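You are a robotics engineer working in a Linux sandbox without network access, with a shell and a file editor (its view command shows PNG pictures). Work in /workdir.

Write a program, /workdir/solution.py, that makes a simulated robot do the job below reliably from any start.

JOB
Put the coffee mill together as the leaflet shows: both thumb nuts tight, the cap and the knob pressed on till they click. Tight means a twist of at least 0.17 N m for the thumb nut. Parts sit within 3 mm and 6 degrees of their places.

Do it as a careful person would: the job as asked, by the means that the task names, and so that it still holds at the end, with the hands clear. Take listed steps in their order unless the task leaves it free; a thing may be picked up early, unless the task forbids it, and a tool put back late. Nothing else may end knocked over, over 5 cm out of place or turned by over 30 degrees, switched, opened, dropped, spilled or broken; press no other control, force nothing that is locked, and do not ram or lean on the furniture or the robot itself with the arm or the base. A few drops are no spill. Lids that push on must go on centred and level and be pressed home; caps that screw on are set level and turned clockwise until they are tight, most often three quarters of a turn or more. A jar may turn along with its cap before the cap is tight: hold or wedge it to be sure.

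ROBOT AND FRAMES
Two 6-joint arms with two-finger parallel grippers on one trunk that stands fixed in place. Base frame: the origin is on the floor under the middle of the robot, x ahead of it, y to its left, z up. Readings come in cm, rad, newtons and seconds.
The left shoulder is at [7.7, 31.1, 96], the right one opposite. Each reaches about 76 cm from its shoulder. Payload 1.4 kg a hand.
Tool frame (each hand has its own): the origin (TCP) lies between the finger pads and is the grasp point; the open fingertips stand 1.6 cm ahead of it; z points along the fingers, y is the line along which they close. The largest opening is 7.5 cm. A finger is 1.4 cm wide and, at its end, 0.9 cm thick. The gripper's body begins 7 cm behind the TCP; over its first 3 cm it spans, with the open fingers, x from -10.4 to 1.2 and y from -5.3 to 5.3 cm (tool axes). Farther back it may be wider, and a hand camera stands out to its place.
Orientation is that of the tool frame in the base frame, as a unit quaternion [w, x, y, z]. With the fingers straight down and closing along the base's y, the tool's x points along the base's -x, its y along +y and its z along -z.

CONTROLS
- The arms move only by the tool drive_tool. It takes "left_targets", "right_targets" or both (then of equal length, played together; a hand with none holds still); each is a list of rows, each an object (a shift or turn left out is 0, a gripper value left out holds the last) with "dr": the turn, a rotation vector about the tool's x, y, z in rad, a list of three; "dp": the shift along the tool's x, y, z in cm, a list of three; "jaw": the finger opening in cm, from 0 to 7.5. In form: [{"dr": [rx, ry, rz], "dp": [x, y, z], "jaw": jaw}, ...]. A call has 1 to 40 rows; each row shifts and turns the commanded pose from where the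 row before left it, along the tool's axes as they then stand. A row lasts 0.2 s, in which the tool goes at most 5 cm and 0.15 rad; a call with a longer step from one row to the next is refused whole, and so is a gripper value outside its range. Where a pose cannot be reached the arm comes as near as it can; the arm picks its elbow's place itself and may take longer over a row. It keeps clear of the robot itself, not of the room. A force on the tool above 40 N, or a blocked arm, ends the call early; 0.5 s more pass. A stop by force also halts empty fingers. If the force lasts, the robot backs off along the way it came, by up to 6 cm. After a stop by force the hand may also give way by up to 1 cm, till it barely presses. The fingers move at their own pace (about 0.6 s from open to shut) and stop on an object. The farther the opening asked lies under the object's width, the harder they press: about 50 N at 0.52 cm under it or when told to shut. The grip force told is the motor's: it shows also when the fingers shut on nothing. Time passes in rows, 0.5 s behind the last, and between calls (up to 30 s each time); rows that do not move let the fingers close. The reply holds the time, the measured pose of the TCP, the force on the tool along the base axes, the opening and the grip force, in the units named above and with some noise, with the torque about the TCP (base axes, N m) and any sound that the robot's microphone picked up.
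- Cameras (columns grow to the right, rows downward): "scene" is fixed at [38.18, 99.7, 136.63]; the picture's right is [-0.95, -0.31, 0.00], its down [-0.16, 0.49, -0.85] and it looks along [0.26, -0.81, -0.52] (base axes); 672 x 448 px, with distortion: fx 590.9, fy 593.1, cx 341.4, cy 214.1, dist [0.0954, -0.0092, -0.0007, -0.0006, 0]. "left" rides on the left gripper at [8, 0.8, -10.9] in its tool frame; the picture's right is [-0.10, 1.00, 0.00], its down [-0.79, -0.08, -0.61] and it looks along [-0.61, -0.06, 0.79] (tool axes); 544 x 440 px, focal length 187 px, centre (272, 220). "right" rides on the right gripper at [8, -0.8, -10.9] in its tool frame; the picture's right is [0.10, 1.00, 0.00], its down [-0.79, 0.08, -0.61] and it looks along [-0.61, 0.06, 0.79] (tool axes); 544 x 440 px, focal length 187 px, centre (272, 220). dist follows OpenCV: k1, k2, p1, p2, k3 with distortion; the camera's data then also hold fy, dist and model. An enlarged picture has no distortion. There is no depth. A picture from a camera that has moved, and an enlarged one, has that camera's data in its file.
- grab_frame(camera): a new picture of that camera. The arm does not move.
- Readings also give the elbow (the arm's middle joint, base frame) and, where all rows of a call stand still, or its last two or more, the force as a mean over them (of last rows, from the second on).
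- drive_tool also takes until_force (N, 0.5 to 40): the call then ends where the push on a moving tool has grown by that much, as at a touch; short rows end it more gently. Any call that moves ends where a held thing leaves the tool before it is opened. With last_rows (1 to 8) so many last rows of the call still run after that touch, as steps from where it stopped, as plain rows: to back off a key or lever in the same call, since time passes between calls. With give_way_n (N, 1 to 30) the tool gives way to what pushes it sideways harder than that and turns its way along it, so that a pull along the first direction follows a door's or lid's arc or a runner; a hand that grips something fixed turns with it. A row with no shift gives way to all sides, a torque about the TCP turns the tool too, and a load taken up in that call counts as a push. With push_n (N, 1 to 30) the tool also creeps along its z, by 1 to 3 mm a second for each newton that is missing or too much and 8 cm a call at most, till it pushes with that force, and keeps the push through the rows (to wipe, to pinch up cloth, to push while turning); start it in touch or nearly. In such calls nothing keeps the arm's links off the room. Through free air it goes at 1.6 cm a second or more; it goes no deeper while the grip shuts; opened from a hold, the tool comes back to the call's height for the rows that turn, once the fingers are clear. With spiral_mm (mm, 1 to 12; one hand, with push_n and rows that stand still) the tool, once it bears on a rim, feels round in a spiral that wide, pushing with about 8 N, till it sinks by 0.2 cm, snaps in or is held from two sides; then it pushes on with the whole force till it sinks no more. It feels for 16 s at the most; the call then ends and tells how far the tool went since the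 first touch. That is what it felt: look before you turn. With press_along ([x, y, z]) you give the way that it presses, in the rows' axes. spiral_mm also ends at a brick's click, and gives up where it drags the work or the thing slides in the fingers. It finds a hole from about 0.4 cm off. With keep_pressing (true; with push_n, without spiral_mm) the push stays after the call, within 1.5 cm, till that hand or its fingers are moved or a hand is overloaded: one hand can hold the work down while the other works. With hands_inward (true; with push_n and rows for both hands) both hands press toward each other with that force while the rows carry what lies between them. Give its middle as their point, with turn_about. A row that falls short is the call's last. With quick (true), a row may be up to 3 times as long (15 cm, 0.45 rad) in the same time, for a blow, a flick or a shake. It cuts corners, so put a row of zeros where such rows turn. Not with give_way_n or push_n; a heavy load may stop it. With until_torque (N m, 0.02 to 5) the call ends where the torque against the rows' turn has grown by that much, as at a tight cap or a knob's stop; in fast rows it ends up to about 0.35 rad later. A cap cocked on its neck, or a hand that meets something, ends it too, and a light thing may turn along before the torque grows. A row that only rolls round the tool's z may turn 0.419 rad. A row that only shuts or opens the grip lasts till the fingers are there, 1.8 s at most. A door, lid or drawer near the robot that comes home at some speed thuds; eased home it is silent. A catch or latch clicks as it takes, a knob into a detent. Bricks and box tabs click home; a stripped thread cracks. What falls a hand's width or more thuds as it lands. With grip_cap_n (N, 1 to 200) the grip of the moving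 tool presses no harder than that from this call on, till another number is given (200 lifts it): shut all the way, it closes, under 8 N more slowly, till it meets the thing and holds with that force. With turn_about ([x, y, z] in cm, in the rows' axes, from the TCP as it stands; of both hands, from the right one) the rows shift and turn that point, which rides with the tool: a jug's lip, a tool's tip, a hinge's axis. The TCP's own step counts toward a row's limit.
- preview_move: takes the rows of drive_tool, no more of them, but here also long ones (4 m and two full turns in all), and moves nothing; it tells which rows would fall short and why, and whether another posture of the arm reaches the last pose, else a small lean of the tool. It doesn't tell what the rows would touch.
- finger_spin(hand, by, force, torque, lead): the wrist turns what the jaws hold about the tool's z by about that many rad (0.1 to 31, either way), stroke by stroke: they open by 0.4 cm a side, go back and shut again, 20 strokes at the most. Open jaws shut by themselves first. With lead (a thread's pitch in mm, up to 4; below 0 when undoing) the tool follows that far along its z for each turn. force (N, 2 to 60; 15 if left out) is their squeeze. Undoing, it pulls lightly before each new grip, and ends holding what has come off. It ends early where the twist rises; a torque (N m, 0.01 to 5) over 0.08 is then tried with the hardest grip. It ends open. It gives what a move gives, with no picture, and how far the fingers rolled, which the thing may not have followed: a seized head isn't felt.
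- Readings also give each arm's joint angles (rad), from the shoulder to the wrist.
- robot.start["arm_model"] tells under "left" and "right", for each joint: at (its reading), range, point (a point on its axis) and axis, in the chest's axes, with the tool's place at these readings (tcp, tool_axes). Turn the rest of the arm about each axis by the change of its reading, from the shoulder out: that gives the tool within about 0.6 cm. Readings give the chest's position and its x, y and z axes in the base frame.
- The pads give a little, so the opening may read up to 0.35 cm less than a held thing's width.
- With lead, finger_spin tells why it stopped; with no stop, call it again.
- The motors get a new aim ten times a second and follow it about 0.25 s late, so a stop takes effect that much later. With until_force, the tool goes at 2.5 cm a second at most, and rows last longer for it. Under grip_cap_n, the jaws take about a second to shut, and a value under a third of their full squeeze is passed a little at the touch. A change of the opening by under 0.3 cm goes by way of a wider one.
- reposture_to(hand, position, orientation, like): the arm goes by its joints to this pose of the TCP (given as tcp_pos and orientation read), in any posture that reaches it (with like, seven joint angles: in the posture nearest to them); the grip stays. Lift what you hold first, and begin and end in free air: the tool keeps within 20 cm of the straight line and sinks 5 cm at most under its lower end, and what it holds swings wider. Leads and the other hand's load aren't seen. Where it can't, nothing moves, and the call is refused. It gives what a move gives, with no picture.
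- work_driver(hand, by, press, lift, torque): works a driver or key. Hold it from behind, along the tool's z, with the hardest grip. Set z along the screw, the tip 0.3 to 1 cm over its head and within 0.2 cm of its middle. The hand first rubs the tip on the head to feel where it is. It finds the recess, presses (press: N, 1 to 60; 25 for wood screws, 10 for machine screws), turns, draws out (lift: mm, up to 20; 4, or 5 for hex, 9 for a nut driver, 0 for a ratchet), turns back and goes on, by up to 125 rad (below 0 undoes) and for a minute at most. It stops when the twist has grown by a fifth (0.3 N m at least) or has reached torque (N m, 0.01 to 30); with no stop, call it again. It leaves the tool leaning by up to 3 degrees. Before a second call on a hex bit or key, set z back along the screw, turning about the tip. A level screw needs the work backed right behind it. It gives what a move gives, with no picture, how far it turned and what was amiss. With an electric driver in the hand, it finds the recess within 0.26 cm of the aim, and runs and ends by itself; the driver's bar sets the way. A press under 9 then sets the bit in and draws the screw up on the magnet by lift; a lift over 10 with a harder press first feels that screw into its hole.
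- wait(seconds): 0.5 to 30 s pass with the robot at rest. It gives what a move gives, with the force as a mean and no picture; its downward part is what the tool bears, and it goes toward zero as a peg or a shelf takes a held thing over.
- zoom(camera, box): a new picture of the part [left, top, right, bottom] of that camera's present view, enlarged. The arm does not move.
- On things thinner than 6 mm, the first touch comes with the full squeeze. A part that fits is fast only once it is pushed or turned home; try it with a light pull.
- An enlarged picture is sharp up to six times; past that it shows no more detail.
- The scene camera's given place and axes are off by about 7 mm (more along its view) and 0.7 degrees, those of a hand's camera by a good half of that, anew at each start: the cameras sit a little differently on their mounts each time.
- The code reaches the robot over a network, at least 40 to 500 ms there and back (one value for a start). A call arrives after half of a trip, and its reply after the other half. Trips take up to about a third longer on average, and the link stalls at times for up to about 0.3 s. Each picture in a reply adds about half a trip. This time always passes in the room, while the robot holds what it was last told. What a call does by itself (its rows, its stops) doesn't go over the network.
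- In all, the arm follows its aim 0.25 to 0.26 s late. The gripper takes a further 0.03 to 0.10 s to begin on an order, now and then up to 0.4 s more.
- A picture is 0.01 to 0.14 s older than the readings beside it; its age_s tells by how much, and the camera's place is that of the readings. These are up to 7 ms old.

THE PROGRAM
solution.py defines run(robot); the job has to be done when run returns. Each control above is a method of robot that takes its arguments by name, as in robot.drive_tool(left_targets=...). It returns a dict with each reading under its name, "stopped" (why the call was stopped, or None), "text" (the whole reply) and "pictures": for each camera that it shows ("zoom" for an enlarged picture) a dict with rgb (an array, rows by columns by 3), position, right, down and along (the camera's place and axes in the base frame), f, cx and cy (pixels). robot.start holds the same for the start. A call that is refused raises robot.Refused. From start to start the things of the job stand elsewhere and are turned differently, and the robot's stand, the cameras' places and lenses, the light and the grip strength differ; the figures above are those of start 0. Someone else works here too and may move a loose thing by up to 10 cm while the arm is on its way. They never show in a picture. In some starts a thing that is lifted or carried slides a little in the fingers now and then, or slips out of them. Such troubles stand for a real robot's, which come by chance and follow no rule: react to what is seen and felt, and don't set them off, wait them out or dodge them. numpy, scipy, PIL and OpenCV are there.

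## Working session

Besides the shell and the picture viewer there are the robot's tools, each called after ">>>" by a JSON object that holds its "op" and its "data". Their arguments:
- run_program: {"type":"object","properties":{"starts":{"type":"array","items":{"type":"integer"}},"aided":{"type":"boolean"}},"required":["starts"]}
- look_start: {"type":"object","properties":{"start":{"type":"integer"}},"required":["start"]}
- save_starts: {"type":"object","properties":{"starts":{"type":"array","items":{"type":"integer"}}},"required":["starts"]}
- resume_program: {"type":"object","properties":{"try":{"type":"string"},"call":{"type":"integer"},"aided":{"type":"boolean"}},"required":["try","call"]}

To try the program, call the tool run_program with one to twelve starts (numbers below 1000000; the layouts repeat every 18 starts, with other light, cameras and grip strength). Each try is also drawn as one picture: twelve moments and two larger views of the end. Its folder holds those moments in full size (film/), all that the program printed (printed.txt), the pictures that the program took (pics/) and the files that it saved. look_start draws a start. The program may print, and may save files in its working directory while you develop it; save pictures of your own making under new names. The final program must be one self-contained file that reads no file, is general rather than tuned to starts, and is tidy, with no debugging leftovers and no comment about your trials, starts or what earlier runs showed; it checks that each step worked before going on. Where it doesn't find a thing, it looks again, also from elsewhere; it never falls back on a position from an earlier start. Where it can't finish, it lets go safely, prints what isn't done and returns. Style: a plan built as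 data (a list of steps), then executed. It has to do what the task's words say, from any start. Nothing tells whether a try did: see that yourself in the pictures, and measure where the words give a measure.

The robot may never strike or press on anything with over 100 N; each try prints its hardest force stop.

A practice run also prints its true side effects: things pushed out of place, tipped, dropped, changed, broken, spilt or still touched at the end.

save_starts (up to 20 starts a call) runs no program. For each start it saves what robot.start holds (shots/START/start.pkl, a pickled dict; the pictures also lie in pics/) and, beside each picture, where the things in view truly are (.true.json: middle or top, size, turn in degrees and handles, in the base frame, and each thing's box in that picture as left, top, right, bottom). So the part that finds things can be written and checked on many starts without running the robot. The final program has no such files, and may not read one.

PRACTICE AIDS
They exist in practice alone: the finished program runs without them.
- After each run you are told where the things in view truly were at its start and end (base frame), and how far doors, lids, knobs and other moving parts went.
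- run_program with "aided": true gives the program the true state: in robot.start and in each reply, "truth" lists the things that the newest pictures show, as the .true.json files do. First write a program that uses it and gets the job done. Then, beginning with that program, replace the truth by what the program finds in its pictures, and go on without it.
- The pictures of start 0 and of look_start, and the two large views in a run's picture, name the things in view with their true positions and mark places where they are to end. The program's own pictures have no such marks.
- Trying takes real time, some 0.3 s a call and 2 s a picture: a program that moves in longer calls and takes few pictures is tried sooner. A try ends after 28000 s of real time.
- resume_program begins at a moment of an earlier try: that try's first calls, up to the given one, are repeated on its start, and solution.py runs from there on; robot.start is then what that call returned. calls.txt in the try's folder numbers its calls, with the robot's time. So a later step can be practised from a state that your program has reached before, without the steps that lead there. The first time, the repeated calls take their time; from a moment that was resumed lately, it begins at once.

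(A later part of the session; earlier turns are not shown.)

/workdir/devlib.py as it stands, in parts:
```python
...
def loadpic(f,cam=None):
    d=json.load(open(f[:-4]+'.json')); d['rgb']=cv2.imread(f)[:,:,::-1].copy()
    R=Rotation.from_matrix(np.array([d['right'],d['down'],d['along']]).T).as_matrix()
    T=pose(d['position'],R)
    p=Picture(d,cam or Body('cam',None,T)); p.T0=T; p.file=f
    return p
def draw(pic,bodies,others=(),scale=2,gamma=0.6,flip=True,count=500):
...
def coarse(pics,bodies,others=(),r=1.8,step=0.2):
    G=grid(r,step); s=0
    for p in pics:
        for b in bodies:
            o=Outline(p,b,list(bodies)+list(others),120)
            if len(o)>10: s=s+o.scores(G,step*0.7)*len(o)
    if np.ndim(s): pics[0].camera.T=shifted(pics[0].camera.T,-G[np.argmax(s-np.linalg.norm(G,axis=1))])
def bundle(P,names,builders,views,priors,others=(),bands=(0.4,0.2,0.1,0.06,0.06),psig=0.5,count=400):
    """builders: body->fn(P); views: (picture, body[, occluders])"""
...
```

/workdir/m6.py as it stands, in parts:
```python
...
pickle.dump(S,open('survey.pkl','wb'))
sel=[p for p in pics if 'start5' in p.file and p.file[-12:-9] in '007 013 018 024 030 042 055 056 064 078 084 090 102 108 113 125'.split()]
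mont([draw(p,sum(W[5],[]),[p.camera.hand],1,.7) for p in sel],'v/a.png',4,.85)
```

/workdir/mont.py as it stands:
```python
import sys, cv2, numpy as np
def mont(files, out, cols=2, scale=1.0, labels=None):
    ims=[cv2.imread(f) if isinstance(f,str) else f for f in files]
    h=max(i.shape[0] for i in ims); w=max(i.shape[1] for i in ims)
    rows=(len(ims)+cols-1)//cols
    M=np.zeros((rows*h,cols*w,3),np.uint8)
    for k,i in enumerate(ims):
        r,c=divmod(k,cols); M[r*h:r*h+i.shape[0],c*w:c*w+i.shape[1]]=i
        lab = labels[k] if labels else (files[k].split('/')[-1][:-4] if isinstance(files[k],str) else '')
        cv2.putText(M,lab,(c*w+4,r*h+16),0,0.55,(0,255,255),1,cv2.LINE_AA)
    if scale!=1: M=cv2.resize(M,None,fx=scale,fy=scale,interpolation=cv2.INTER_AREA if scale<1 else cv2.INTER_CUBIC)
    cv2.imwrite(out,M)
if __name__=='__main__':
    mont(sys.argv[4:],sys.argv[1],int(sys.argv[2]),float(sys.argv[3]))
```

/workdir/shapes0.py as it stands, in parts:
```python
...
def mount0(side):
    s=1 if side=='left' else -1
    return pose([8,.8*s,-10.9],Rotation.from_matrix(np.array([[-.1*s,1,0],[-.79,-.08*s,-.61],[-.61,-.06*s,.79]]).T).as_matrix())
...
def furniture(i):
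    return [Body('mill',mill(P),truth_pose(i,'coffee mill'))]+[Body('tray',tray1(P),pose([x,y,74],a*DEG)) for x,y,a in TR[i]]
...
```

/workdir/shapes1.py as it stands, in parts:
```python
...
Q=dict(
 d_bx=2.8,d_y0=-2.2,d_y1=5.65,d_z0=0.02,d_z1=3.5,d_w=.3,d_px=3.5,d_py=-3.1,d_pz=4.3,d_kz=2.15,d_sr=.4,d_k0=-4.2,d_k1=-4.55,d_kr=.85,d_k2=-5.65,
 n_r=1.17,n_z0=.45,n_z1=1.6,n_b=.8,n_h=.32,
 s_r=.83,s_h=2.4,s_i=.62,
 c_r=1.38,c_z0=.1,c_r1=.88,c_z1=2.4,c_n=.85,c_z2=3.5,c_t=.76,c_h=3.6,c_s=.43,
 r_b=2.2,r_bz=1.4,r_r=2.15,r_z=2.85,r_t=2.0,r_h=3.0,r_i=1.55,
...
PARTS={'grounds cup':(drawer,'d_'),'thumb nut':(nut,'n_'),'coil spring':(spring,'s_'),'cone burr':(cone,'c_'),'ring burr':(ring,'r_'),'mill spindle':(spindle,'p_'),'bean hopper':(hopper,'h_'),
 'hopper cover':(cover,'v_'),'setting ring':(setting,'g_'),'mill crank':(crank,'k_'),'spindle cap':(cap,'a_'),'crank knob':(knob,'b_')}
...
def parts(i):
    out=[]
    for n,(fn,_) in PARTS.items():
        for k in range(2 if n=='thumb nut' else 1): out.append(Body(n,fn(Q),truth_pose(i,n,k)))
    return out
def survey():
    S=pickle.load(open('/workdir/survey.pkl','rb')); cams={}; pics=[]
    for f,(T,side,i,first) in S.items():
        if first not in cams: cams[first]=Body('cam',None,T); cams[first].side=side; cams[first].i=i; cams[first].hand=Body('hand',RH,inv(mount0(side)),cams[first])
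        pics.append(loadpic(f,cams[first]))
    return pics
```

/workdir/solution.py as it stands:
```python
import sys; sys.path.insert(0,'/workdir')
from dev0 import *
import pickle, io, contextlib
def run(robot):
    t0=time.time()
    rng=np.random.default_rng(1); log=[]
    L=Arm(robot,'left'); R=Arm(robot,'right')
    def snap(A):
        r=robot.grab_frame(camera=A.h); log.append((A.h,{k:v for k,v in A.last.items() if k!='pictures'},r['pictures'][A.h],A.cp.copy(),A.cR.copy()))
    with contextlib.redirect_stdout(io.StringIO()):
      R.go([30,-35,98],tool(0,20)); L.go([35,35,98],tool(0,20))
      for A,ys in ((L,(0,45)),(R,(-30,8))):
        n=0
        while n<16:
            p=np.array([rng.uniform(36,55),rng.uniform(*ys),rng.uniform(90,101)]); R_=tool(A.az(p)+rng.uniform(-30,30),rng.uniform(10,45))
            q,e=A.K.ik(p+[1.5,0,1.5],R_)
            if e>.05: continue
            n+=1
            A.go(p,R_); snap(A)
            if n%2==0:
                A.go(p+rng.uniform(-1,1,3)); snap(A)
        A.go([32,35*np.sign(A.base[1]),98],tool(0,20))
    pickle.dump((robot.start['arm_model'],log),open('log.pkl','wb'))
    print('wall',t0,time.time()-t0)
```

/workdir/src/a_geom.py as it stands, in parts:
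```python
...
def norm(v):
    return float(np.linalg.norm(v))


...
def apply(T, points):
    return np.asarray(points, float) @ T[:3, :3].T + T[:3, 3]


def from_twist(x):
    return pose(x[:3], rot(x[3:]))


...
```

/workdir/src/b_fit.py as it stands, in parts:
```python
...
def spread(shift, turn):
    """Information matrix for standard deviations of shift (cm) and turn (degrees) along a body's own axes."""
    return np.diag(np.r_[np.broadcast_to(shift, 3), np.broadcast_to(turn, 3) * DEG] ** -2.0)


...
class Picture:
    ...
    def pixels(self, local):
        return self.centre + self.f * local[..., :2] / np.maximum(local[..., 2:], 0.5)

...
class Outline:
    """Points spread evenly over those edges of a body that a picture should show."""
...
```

View /workdir/v/a.png

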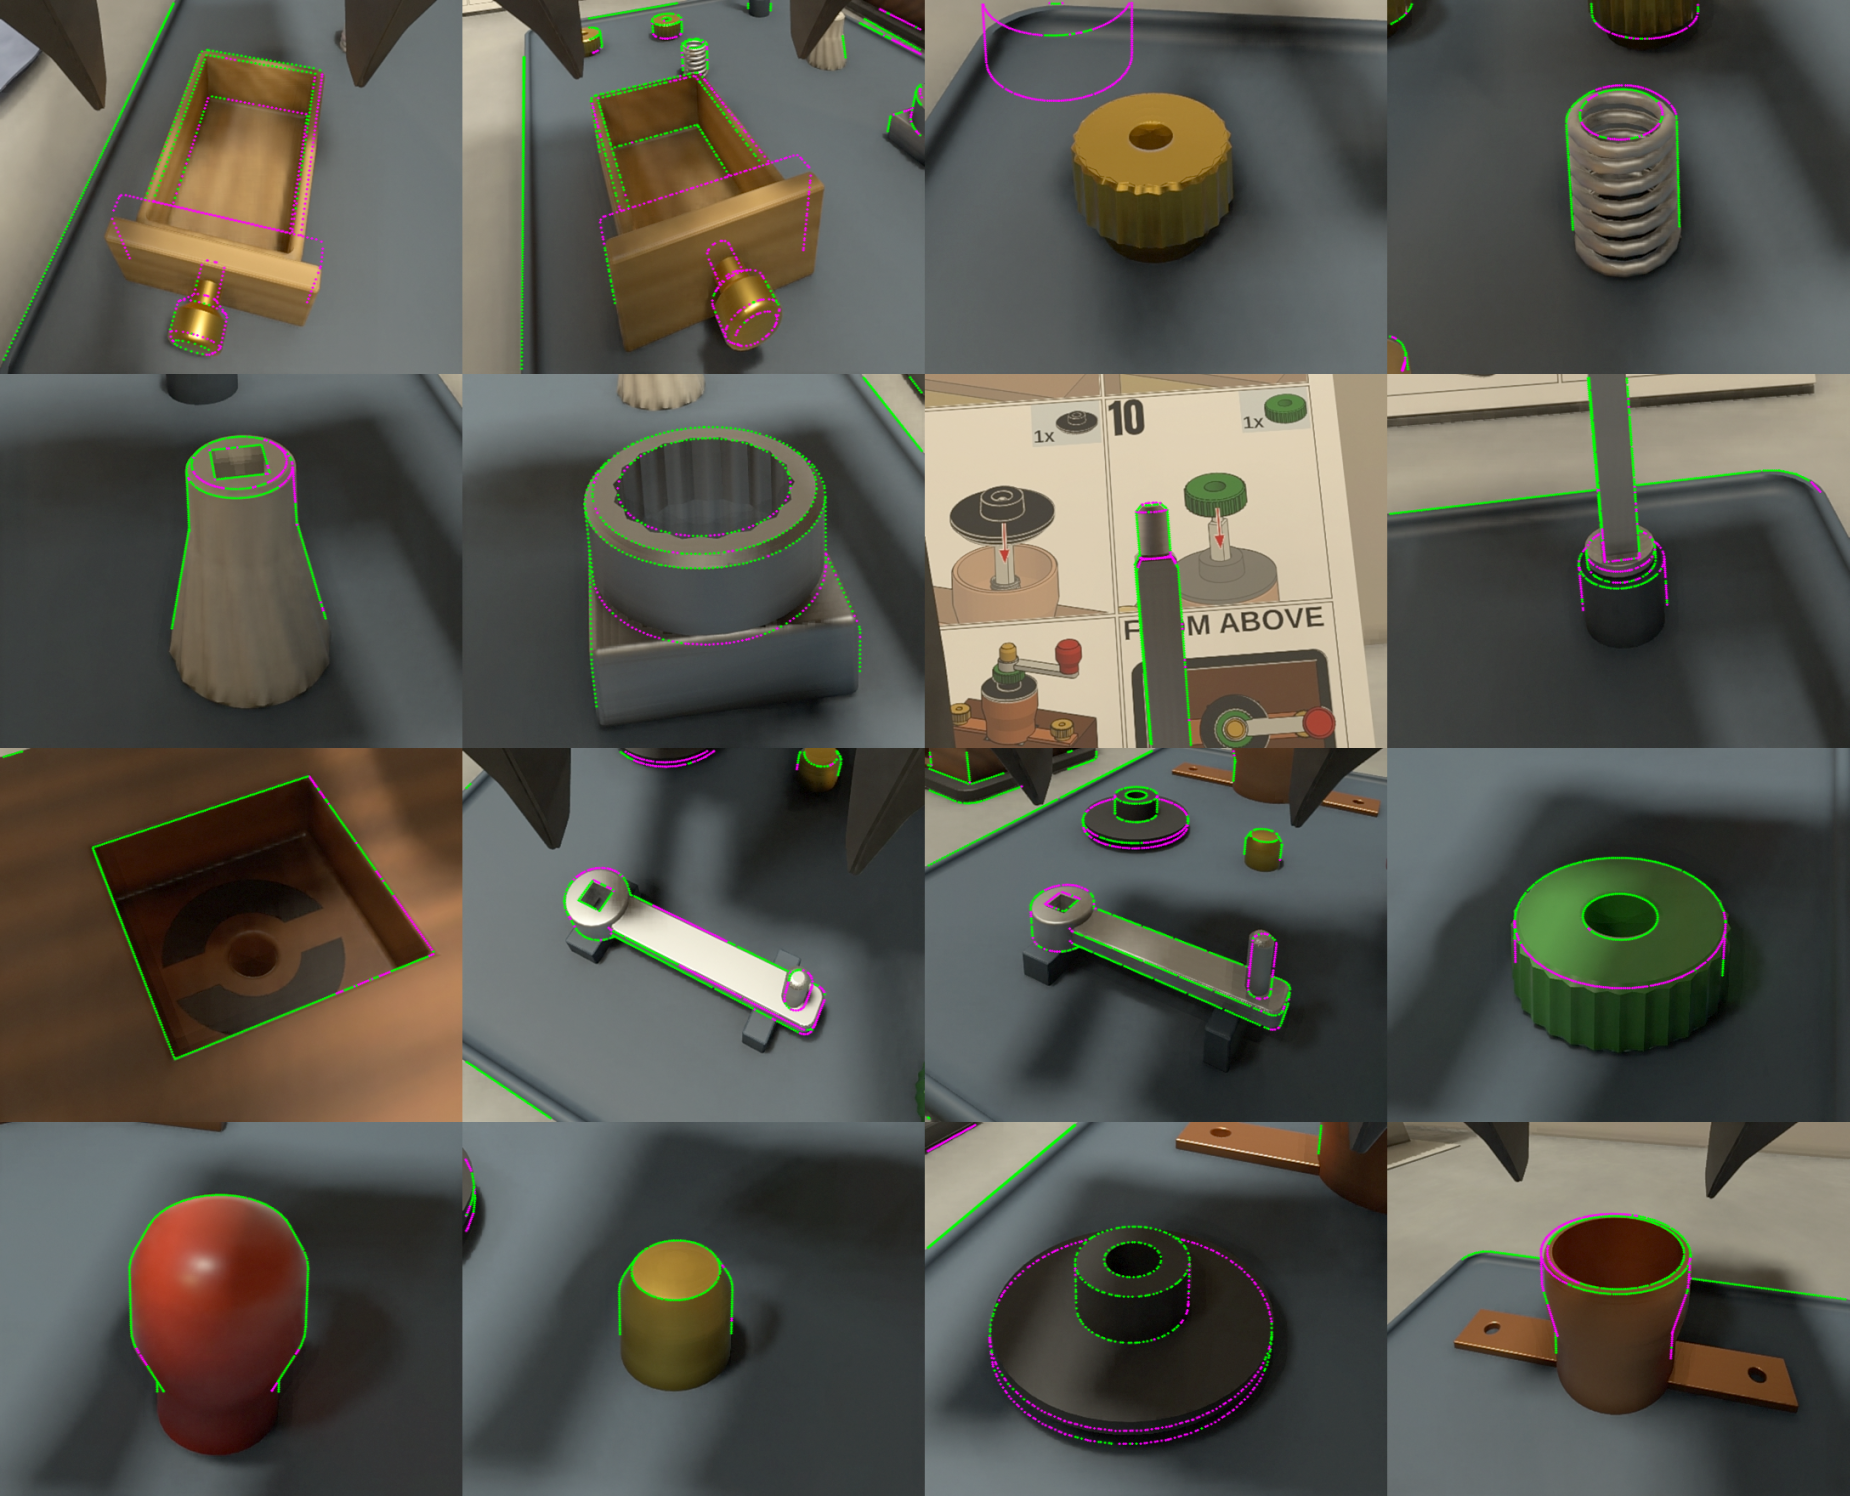

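```bash
cd /workdir && export OMP_NUM_THREADS=1 && cat > m7.py <<'E'
from shapes1 import *
if not os.path.exists('Q1.pkl'): Q.update(d_y0=-2.85,d_py=-3.65,d_k0=-4.55,d_k1=-4.8,v_z0=.55,v_z1=.85,v_zb=1.1,r_bz=1.5,h_r1=3.0,h_i=2.75)
pics=survey()
W={i:(furniture(i),parts(i)) for i in (0,5)}
cams=[]
for p in pics:
    if p.camera not in cams: cams.append(p.camera)
pri={}
for c in cams:
    F,B=W[c.i]; ps=[p for p in pics if p.camera is c]; c.oth=[F[0]]+B+[c.hand]
    if '017_left' in ps[0].file:
        prev=cams[cams.index(c)+1]; pp=[p for p in pics if p.camera is prev][0]
        c.T=ps[0].T0@inv(pp.T0)@prev.T
        coarse(ps,F[1:]+B,[c.hand],r=1,step=.15)
        Fit([(p,b) for p in ps for b in F+B],{c:(c.T.copy(),spread(.5,1.5))},c.oth,width=.5)
    pri[c]=(c.T.copy(),spread(.3,1))
BL={}
for i in W:
    for b in W[i][1]: pri[b]=(b.T.copy(),spread([.04,.04,.02],[.001,.001,.4])); BL[b]=PARTS[b.name][0]
    for b in W[i][0][1:]: pri[b]=(b.T.copy(),spread([.04,.04,.001],[.001,.001,.4]))
views=[(p,b,p.camera.oth) for p in pics for b in sum(W[p.camera.i],[]) if len(Outline(p,b,(),30))>8 and (b.name in ('mill','tray') or p.f/norm(p.camera.place-b.place)>14)]
print(len(views))
names=[k for k in Q if k not in ('d_z0','c_z0','g_t','v_lr')]
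bundle(Q,names,BL,views,pri,bands=(.25,.12,.06),psig=.15,count=250)
pickle.dump(Q,open('Q1.pkl','wb'))
S=pickle.load(open('survey.pkl','rb'))
for p in pics: S[p.file]=(p.camera.T.copy(),)+S[p.file][1:]
pickle.dump(S,open('survey.pkl','wb'))
sel=[p for p in pics if 'start5' in p.file and p.file[-12:-9] in '007 013 018 024 030 042 055 056 064 078 084 090 102 108 113 125'.split()]
mont([draw(p,W[5][1],[p.camera.hand],1,.7) for p in sel],'v/a.png',4,.85)
E
time python m7.py
```

```text
257
d_bx=2.867(4), d_y0=-3.013(28), d_y1=5.589(29), d_z1=3.545(8), d_w=0.358(4), d_px=3.488(5), d_py=-3.768(27), d_pz=4.302(14), d_kz=2.169(16), d_sr=0.488(8), d_k0=-4.470(29), d_k1=-4.761(28), d_kr=0.896(5), d_k2=-5.678(28), n_r=1.175(2), n_z0=0.565(8), n_z1=1.592(8), n_b=0.849(7), n_h=0.324(4), s_r=0.820(3), s_h=2.291(7), s_i=0.660(3), c_r=1.364(3), c_r1=0.886(6), c_z1=2.478(37), c_n=0.890(5), c_z2=3.457(8), c_t=0.894(2), c_h=3.462(6), c_s=0.425(4), r_b=2.200(2), r_bz=1.534(9), r_r=2.151(3), r_z=2.689(13), r_t=2.006(2), r_h=2.957(7), r_i=1.591(3), p_c=0.805(4), p_c0=1.721(8), p_c1=2.142(8), p_s=0.398(1), p_z=12.753(20), p_z2=12.873(11), p_r=0.301(3), p_h=13.772(11), p_hr=0.947(3), h_fx=7.302(7), h_fy=1.102(3), h_fz=0.339(3), h_hr=0.358(6), h_hx=6.015(9), h_r0=2.621(4), h_z1=1.636(51), h_r1=2.947(4), h_z2=3.250(64), h_h=5.486(7), h_i=2.679(3), v_r=2.997(2), v_z0=0.583(9), v_z1=0.878(8), v_zb=0.988(10), v_b=1.207(2), v_h=2.078(8), v_i=0.592(4), g_r=1.713(2), g_h=1.031(6), g_i=0.632(3), k_r=1.071(4), k_h=1.295(12), k_x=-3.373(29), k_s=0.406(3), k_by=0.635(2), k_b0=0.345(12), k_b1=0.973(11), k_e=4.592(28), k_px=3.765(28), k_pr=0.345(4), k_ph=2.754(17), a_r=0.899(2), a_z=1.185(14), a_t=0.704(2), a_h=1.549(5), b_r0=0.996(4), b_z0=0.795(17), b_r1=1.402(4), b_z1=1.607(14), b_z2=2.808(17), b_r3=1.155(10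), b_z3=3.307(12), b_r4=0.600(150), b_h=3.550(150)
real	0m41.507s
user	0m40.391s
sys	0m1.080s
```

View /workdir/v/a.png

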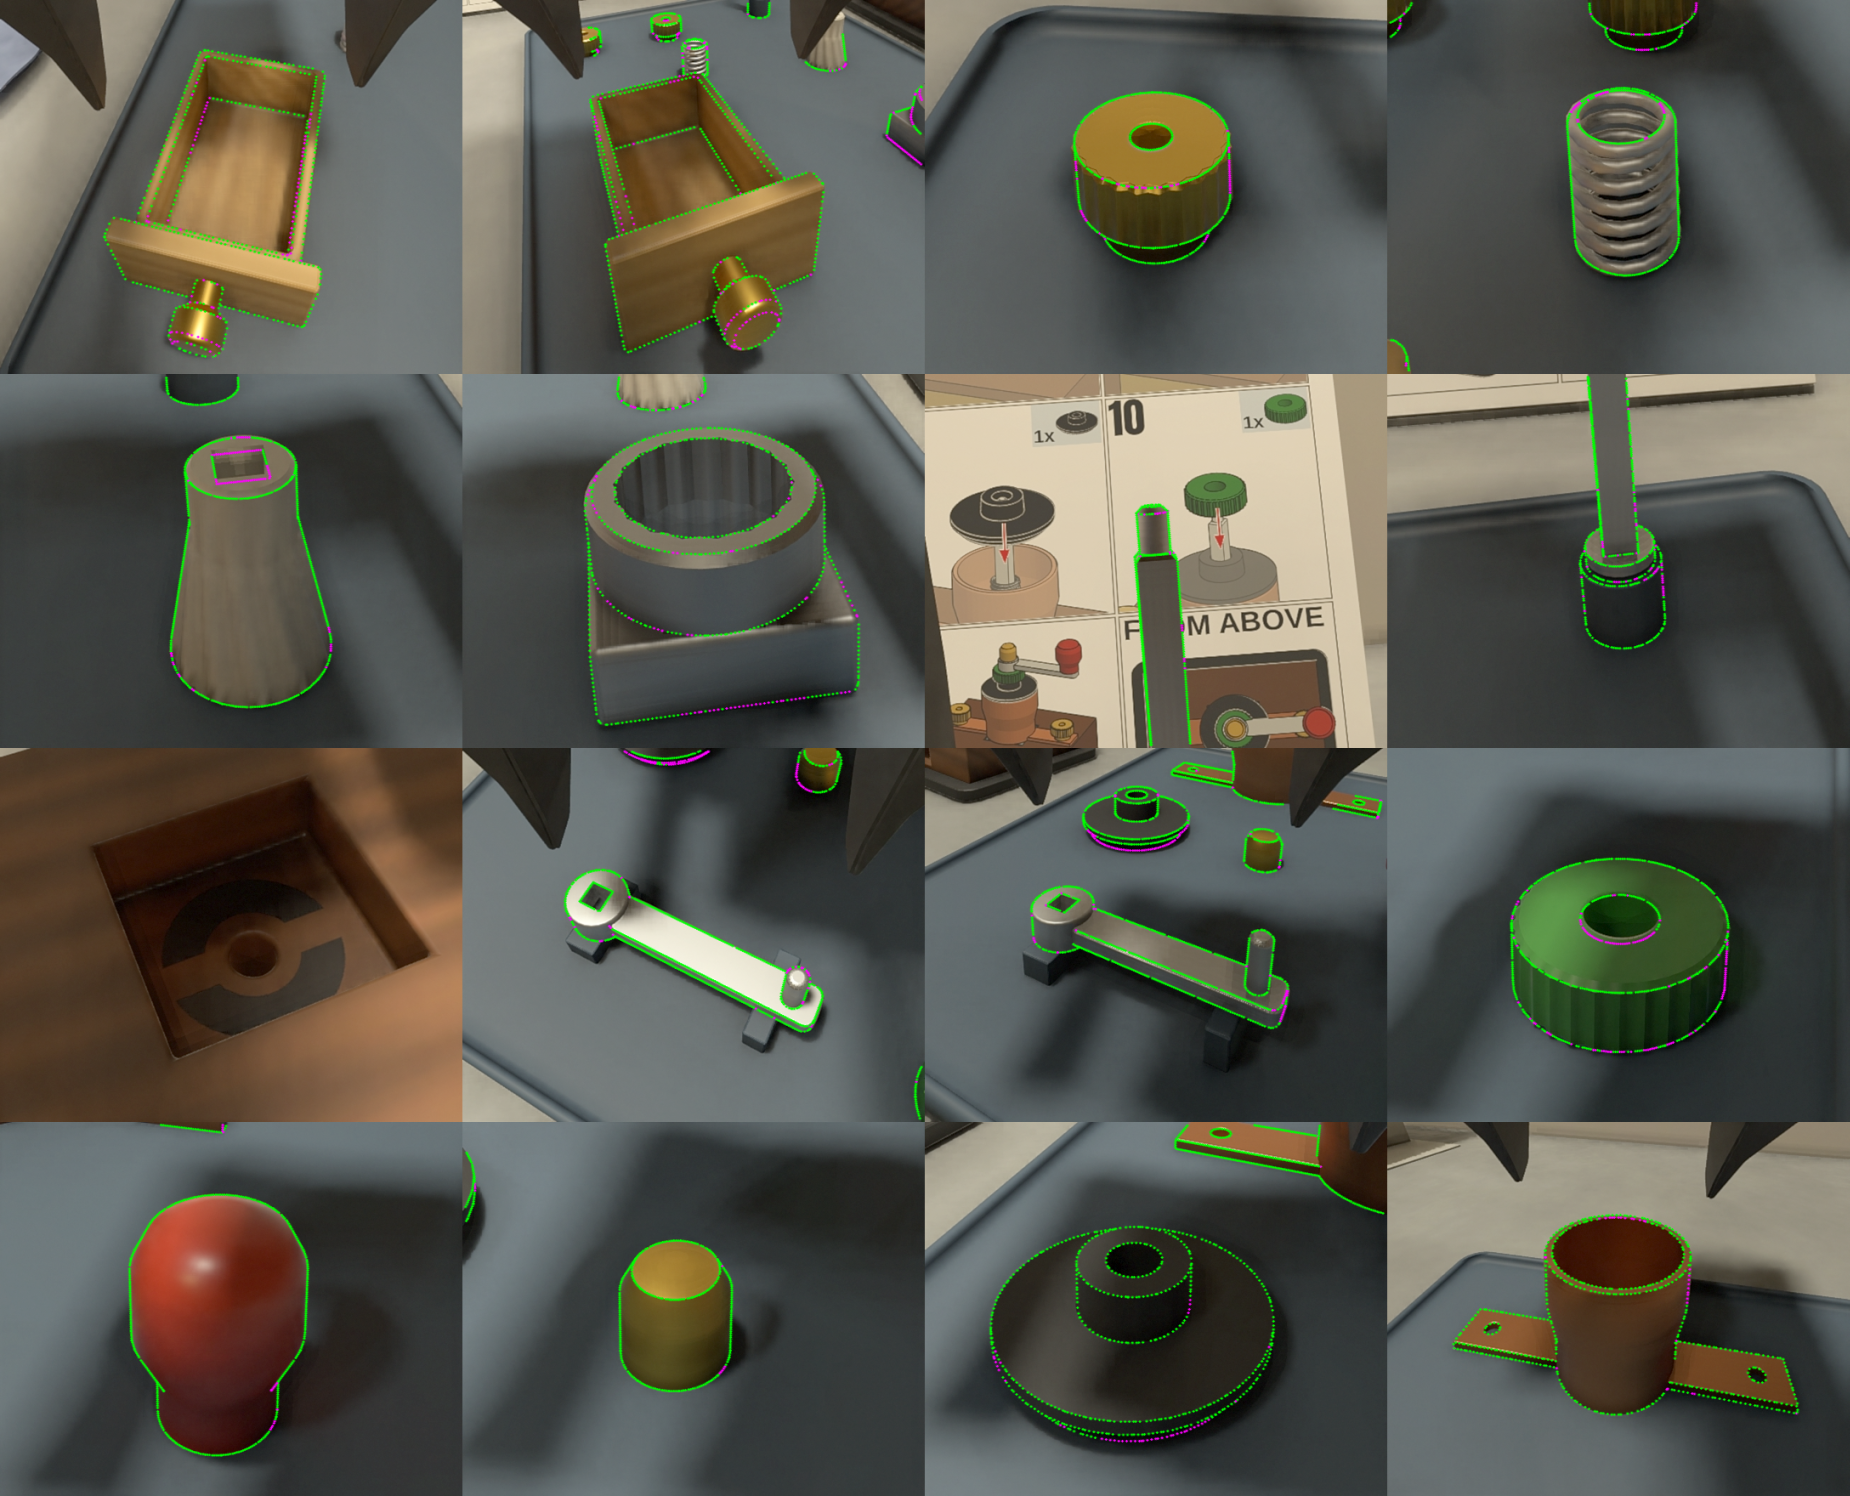

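```bash
cd /workdir && ls runs/005_start0/pics | grep png | tr '\n' ' ' && cat runs/005_start0/calls.txt | head -40 && python - <<'E'
import cv2,numpy as np
from mont import mont
def br(f):
    im=cv2.imread(f).astype(float); m=np.quantile(im,.995); return (255*np.clip(im/m,0,1)**.5).astype(np.uint8)[::-1,::-1].copy()
import glob
fs=[glob.glob(f'runs/005_start0/pics/{k}_*.png')[0] for k in '006 007 009 010 013 014 016 017 021 022 026 027'.split()]
mont([br(f) for f in fs],'v/a.png',4,.9,[f[-13:-4] for f in fs])
E
```

```text
000_left.png 000_right.png 000_scene.png 006_zoom.png 007_zoom.png 009_zoom.png 010_zoom.png 013_zoom.png 014_zoom.png 016_zoom.png 017_zoom.png 021_zoom.png 022_zoom.png 023_right.png 026_zoom.png 027_zoom.png 028_right.png 029_zoom.png 034_left.png 036_left.png 040_left.png 042_left.png 046_left.png 048_left.png 051_left.png 054_left.png 057_left.png 059_left.png 063_left.png 065_left.png 069_left.png 078_left.png 1 2.3 s drive_tool
2 4.9 s drive_tool
3 7.0 s drive_tool
4 8.4 s drive_tool
5 8.6 s zoom
6 8.9 s zoom
7 10.6 s drive_tool
8 10.8 s zoom
9 11.0 s zoom
10 13.0 s drive_tool
11 13.2 s zoom
12 13.4 s zoom
13 15.2 s drive_tool
14 15.3 s zoom
15 15.6 s zoom
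16 17.4 s drive_tool
17 19.8 s drive_tool
18 20.0 s zoom
19 20.2 s zoom
20 20.5 s grab_frame
21 22.7 s drive_tool
22 23.7 s drive_tool
23 23.9 s zoom
24 24.2 s zoom
25 24.4 s grab_frame
26 24.7 s zoom
27 27.1 s drive_tool
28 28.5 s drive_tool
29 29.6 s drive_tool
30 29.8 s grab_frame
31 31.9 s drive_tool
32 32.1 s grab_frame
33 33.2 s drive_tool
34 34.3 s drive_tool
35 34.5 s grab_frame
36 36.6 s drive_tool
37 36.8 s grab_frame
38 37.9 s drive_tool
39 39.0 s drive_tool
40 39.2 s grab_frame
```

View /workdir/v/a.png

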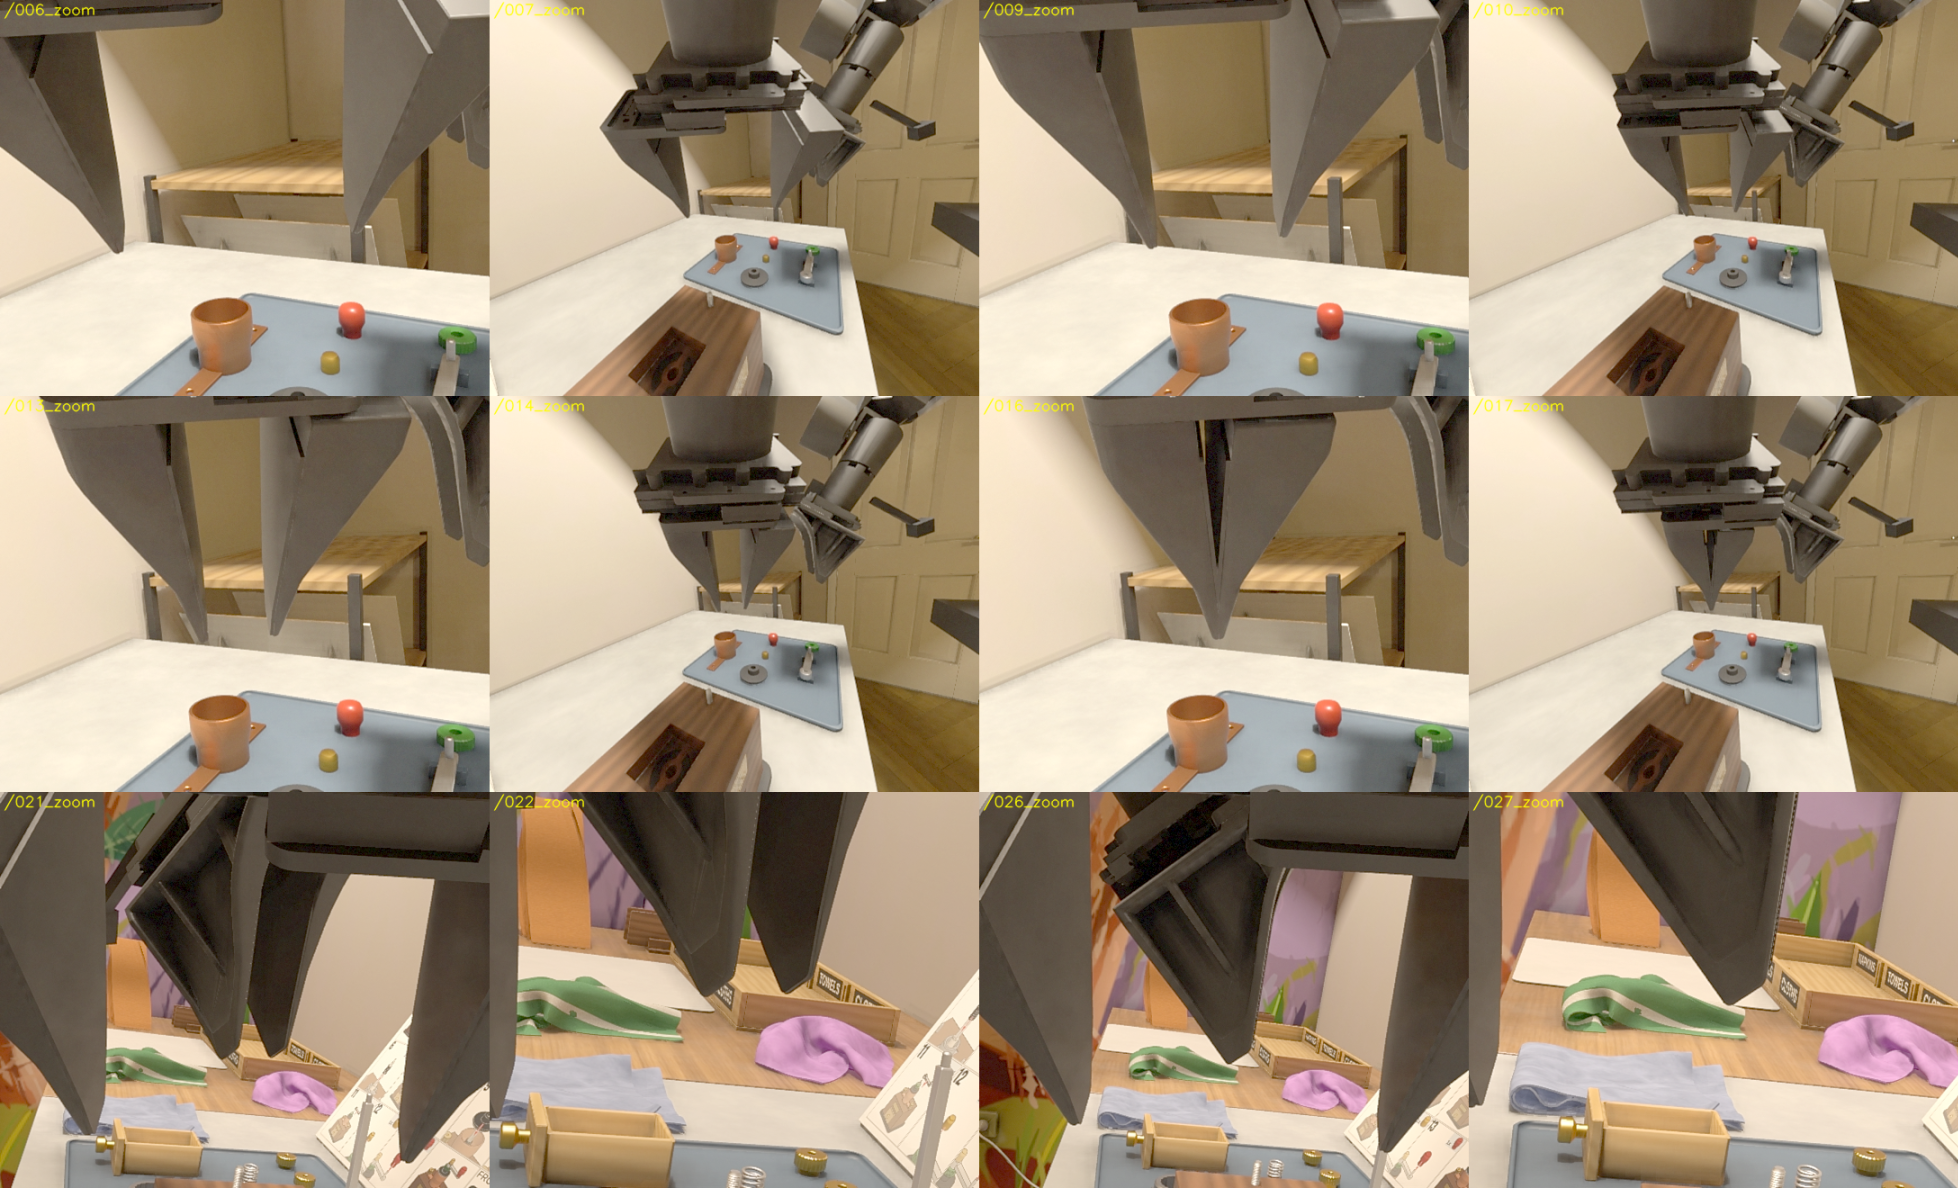

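```bash
cd /workdir && head -12 runs/005_start0/printed.txt | cut -c1-200; ls runs/005_start0; python - <<'E'
import cv2,numpy as np
from mont import mont
def br(f):
    im=cv2.imread(f).astype(float); m=np.quantile(im,.6); im=(255*np.clip(im/m,0,1)**.6).astype(np.uint8)
    im=cv2.resize(im,None,fx=1.7,fy=1.7,interpolation=cv2.INTER_CUBIC)
    for u in range(0,544,50):
        cv2.line(im,(int(u*1.7),0),(int(u*1.7),10),(0,0,255)); cv2.putText(im,str(u),(int(u*1.7)+2,34),0,.4,(0,0,255))
    for u in range(0,440,50):
        cv2.line(im,(0,int(u*1.7)),(10,int(u*1.7)),(0,0,255)); cv2.putText(im,str(u),(12,int(u*1.7)+4),0,.4,(0,0,255))
    return im
import glob
fs=[glob.glob(f'runs/005_start0/pics/{k}_*.png')[0] for k in '006 013 022 026'.split()]
mont([br(f) for f in fs],'v/a.png',2,1,[f[-13:-4] for f in fs])
E
```

```text
left cmd [42. 25. 97.] err [-0.08 -0.01  0.45] rot [-0.13 -0.71 -0.29] F [0.0, 0.6, 1.2] None 2.3 2.51 []
right cmd [ 42. -15.  97.] err [-0.53 -0.3  -0.38] rot [-0.07  0.67  0.34] F [-1.3, -0.6, -0.2] None 4.9 2.7 []
left cmd [48.  6. 96.] err [-0.22  0.33  0.06] rot [ 0.2  -0.36  0.8 ] F [-1.5, 0.9, -0.3] None 7.0 2.43 []
left cmd [48.  6. 96.] err [-0.22  0.32  0.07] rot [ 0.2  -0.36  0.8 ] F [-0.8, 0.5, -0.1] None 8.4 1.96 []
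jaw 7.53 0.1
left cmd [48.  6. 96.] err [-0.22  0.3   0.09] rot [ 0.08 -0.42  0.69] F [-2.0, -0.7, -0.2] None 10.6 1.57 []
jaw 3.98 0.1
left cmd [48.  6. 96.] err [-0.22  0.24  0.09] rot [-0.01 -0.37  0.65] F [-0.4, -0.4, -0.7] None 13.0 1.86 []
jaw 1.99 0.1
left cmd [48.  6. 96.] err [-0.2   0.21  0.05] rot [-0.08 -0.2   0.69] F [-1.5, 0.5, -1.0] None 15.2 1.68 []
jaw 0.0 38.6
left cmd [48.  6. 96.] err [-0.18  0.23  0.05] rot [-0.03 -0.4   0.6 ] F [-0.4, 0.7, 0.1] None 17.4 1.71 []
calls.txt
film
film.png
pics
printed.txt
solution.py
```

View /workdir/v/a.png

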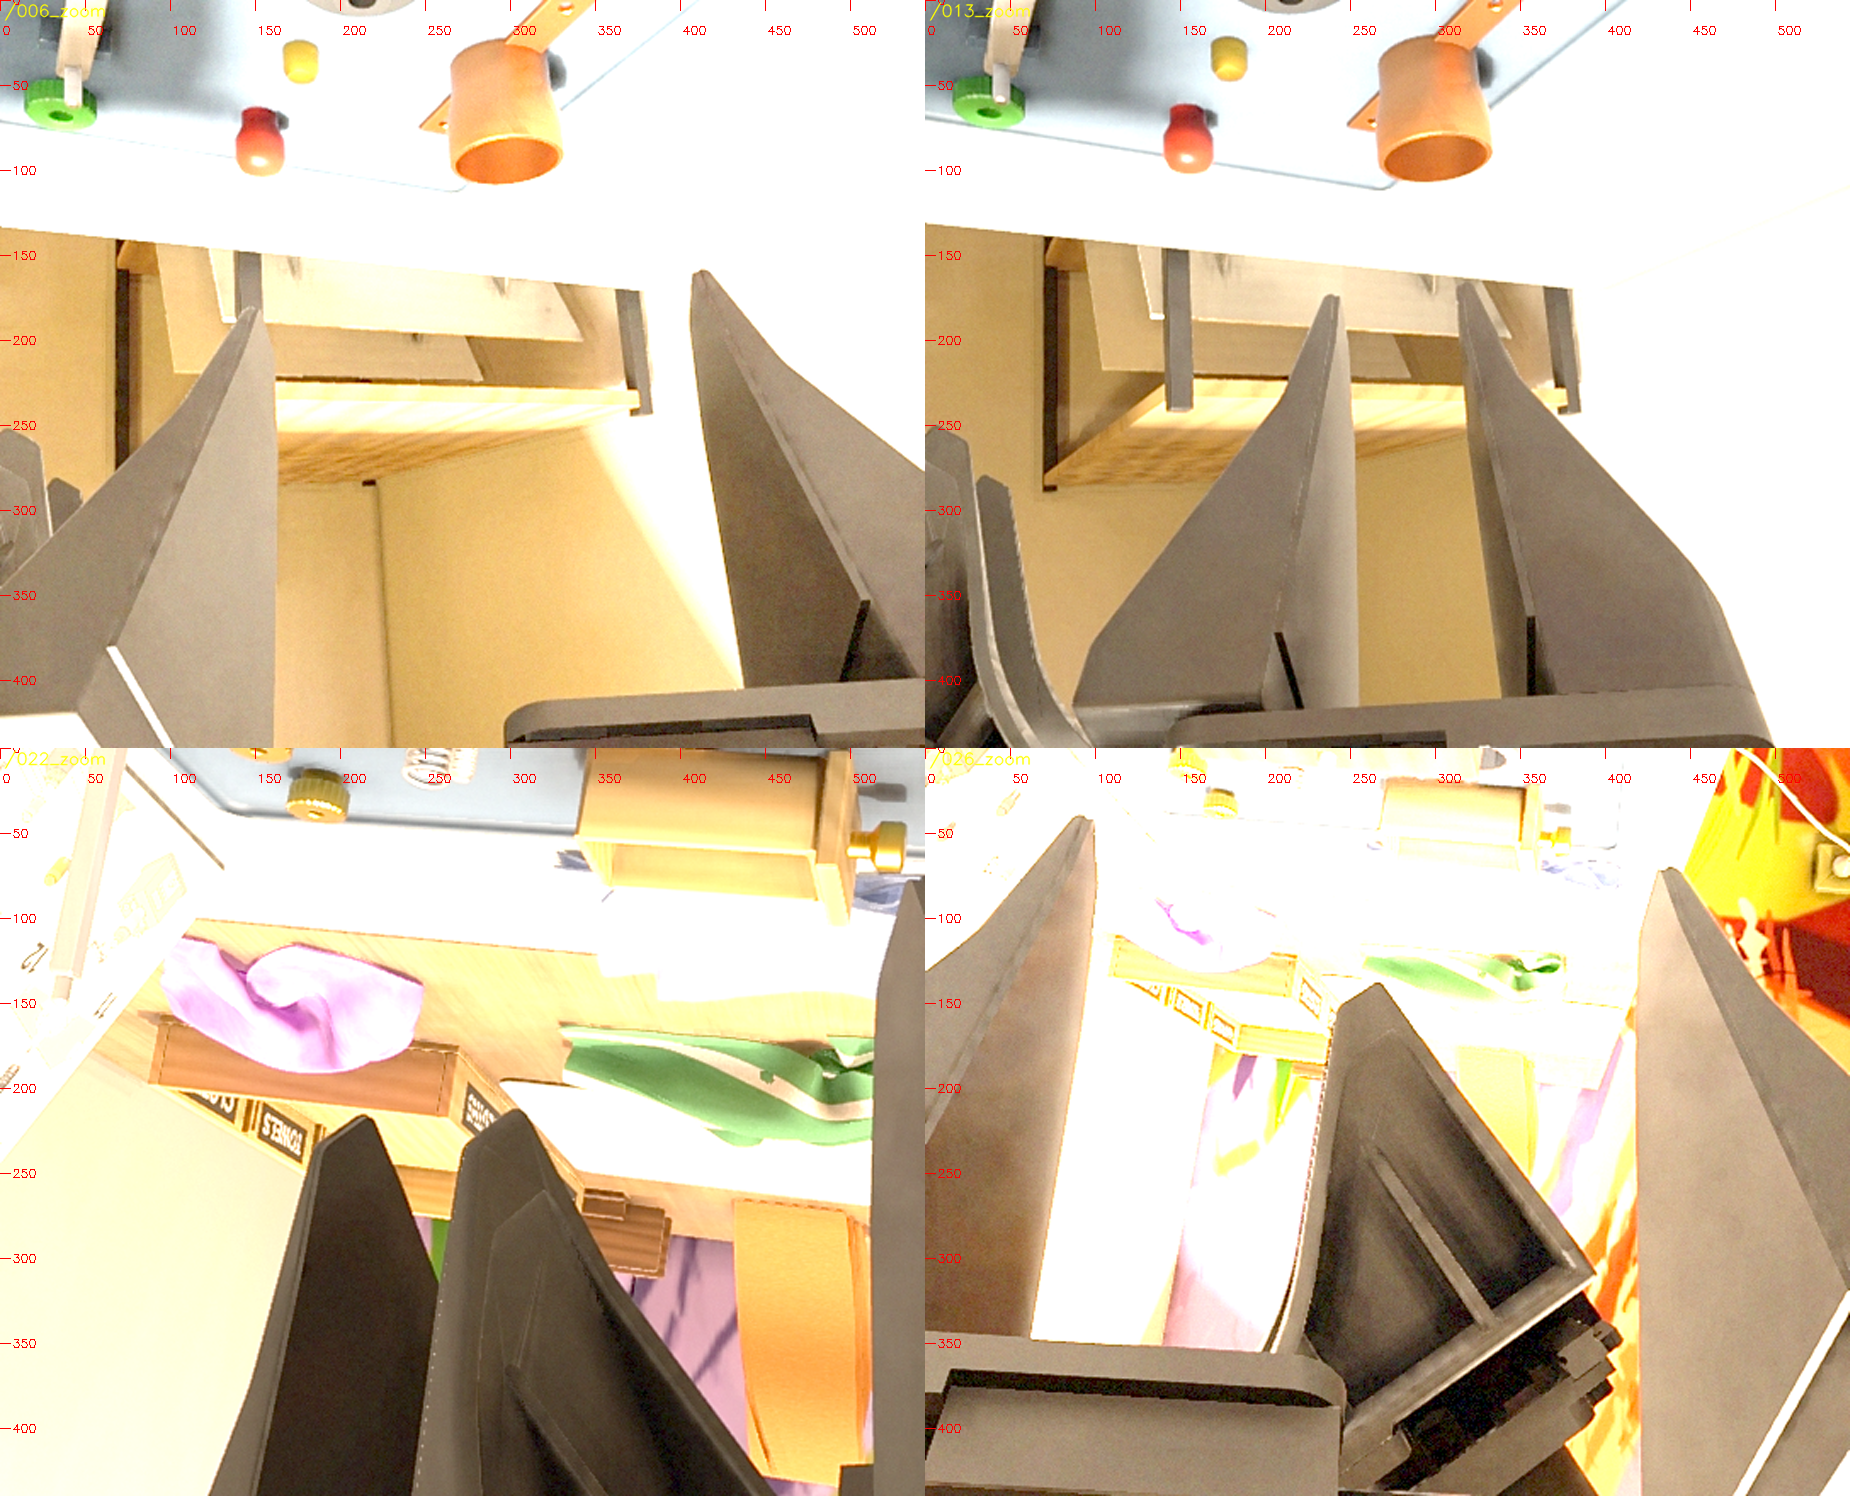

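```bash
cd /workdir && export OMP_NUM_THREADS=1 && cat > m8.py <<'E'
from shapes1 import *
from scipy.optimize import least_squares
d='runs/005_start0/pics/'
A=loadpic(d+'006_zoom.png'); B=loadpic(d+'013_zoom.png')
obs={'tip':[(A,1,7.53,409.4,158.8),(A,-1,7.53,150.5,180.6),(B,-1,1.99,242.4,173.5),(B,1,1.99,315,167.6)],
'far':[(A,1,7.53,405.9,188),(A,-1,7.53,160,207)],
'knee':[(A,1,7.53,460,213),(A,-1,7.53,108.8,236.5),(B,-1,1.99,214.7,223),(B,1,1.99,348,218)],
'pad':[(A,1,7.53,506,353),(A,-1,7.53,68.8,380),(B,-1,1.99,210,371.8),(B,1,1.99,354.7,363)],
'knee2':[(B,-1,1.99,101,375),(B,1,1.99,466,352)]}
def res(x):
    M=mount0('left')@from_twist(x[:6]); r=list(x[:3]/.5)+list(x[3:6]/.005)
    for k,(n,os_) in enumerate(obs.items()):
        P_=x[6+3*k:9+3*k]
        for p,s,j,u,v in os_: r+=list(p.pixels(apply(inv(M),[P_[0],s*(P_[1]+j/2),P_[2]]))-[u,v])
    r+=[(x[8]-1.6)/.01,x[7]/.02]
    return r
x=least_squares(res,np.r_[np.zeros(6),np.zeros(15)]); print(x.fun); x=x.x
print(mount0('left')@from_twist(x[:6])); print(dict(zip(obs,x[6:].reshape(-1,3))))
E
python m8.py; grep -n "tool(" runs/005_start0/solution.py | head; sed -n 12,20p runs/005_start0/printed.txt | cut -c1-150
```

```text
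[-0.4   0.08 -0.04 -0.08 -0.26 -0.85  1.16  0.66  0.18 -0.02  1.37 -0.48 -1.35 -0.27 -0.01 -0.08  0.01  0.08 -1.5  -3.5  -0.45 -0.78 -1.4   4.86 -0.83 -0.16  0.88  1.21  0.36 -0.72  0.7  -0.63  0.24
 -0.09 -0.06 -0.99  0.05  0.95  0.    1.21]
[[ -0.1   -0.79  -0.61   8.  ]
 [  1.    -0.07  -0.06   0.6 ]
 [  0.    -0.61   0.79 -10.94]
 [  0.     0.     0.     1.  ]]
{'tip': array([0.14, 0.02, 1.6 ]), 'far': array([-0.7, -0.1,  1.4]), 'knee': array([ 0.03,  0.72, -0.74]), 'pad': array([-0.02,  0.37, -5.08]), 'knee2': array([ 0.61,  2.2 , -5.47])}
6:    L.go([42,25,97],tool(-20,35))
7:    R.go([42,-15,97],tool(10,35))
8:    L.go([48,6,96],tool(-60,40))
14:    R.go([44,-8,97],tool(70,45))
16:    L.go([46,6,96],tool(-15,40))
17:    R.go([44,-8,97],tool(75,45))
22:    R.go([38,-25,97],tool(20,35))
27:        r=robot.drive_tool(left_targets=rows+[dict(dp=[0,0,0])]); A.take(r)
31:        L.go(c+d,tool(-22,35)); L.go(c)
35:    L.go([40,11.5,92],tool(0,40),jaw=0)
left cmd [48.  6. 96.] err [-0.18  0.23  0.05] rot [-0.03 -0.4   0.6 ] F [-0.4, 0.7, 0.1] None 17.4 1.71 []
right cmd [44. -8. 97.] err [-0.24 -0.09  0.05] rot [-0.31 -0.61 -0.56] F [-1.1, 0.1, -0.9] None 19.8 2.31 []
left cmd [46.  6. 96.] err [ 0.3  -0.05 -0.3 ] rot [-0.16  0.01 -0.35] F [1.2, -1.3, 0.1] None 22.7 2.06 []
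right cmd [44. -8. 97.] err [-0.23  0.01  0.01] rot [-0.19 -0.09 -0.45] F [-1.1, 0.2, -1.0] None 23.7 1.24 []
right cmd [ 38. -25.  97.] err [0.39 0.35 0.08] rot [ 0.06 -0.5   0.77] F [1.1, 0.4, -0.1] None 27.1 2.13 []
left cmd [51.6 11.5 99. ] err [-0.15  0.18  0.14] rot [-0.21 -0.39  0.57] F [-1.9, 1.0, -1.1] None 28.5 2.06 []
left cmd [51.6 11.5 96. ] err [0.05 0.   0.8 ] rot [-0.15 -0.44  0.33] F [1.0, 0.3, 1.0] None 29.6 0.99 []
wig [1.5, 1.2, 0.9, 0.6, 0.3] [-0.01  0.04  0.17] [-0.11 -0.19 -0.02] 31.9
left cmd [51.6 11.5 93. ] err [0.06 0.   0.64] rot [-0.15 -0.44 -0.02] F [0.7, -0.2, -0.1] None 33.2 0.89 []
```

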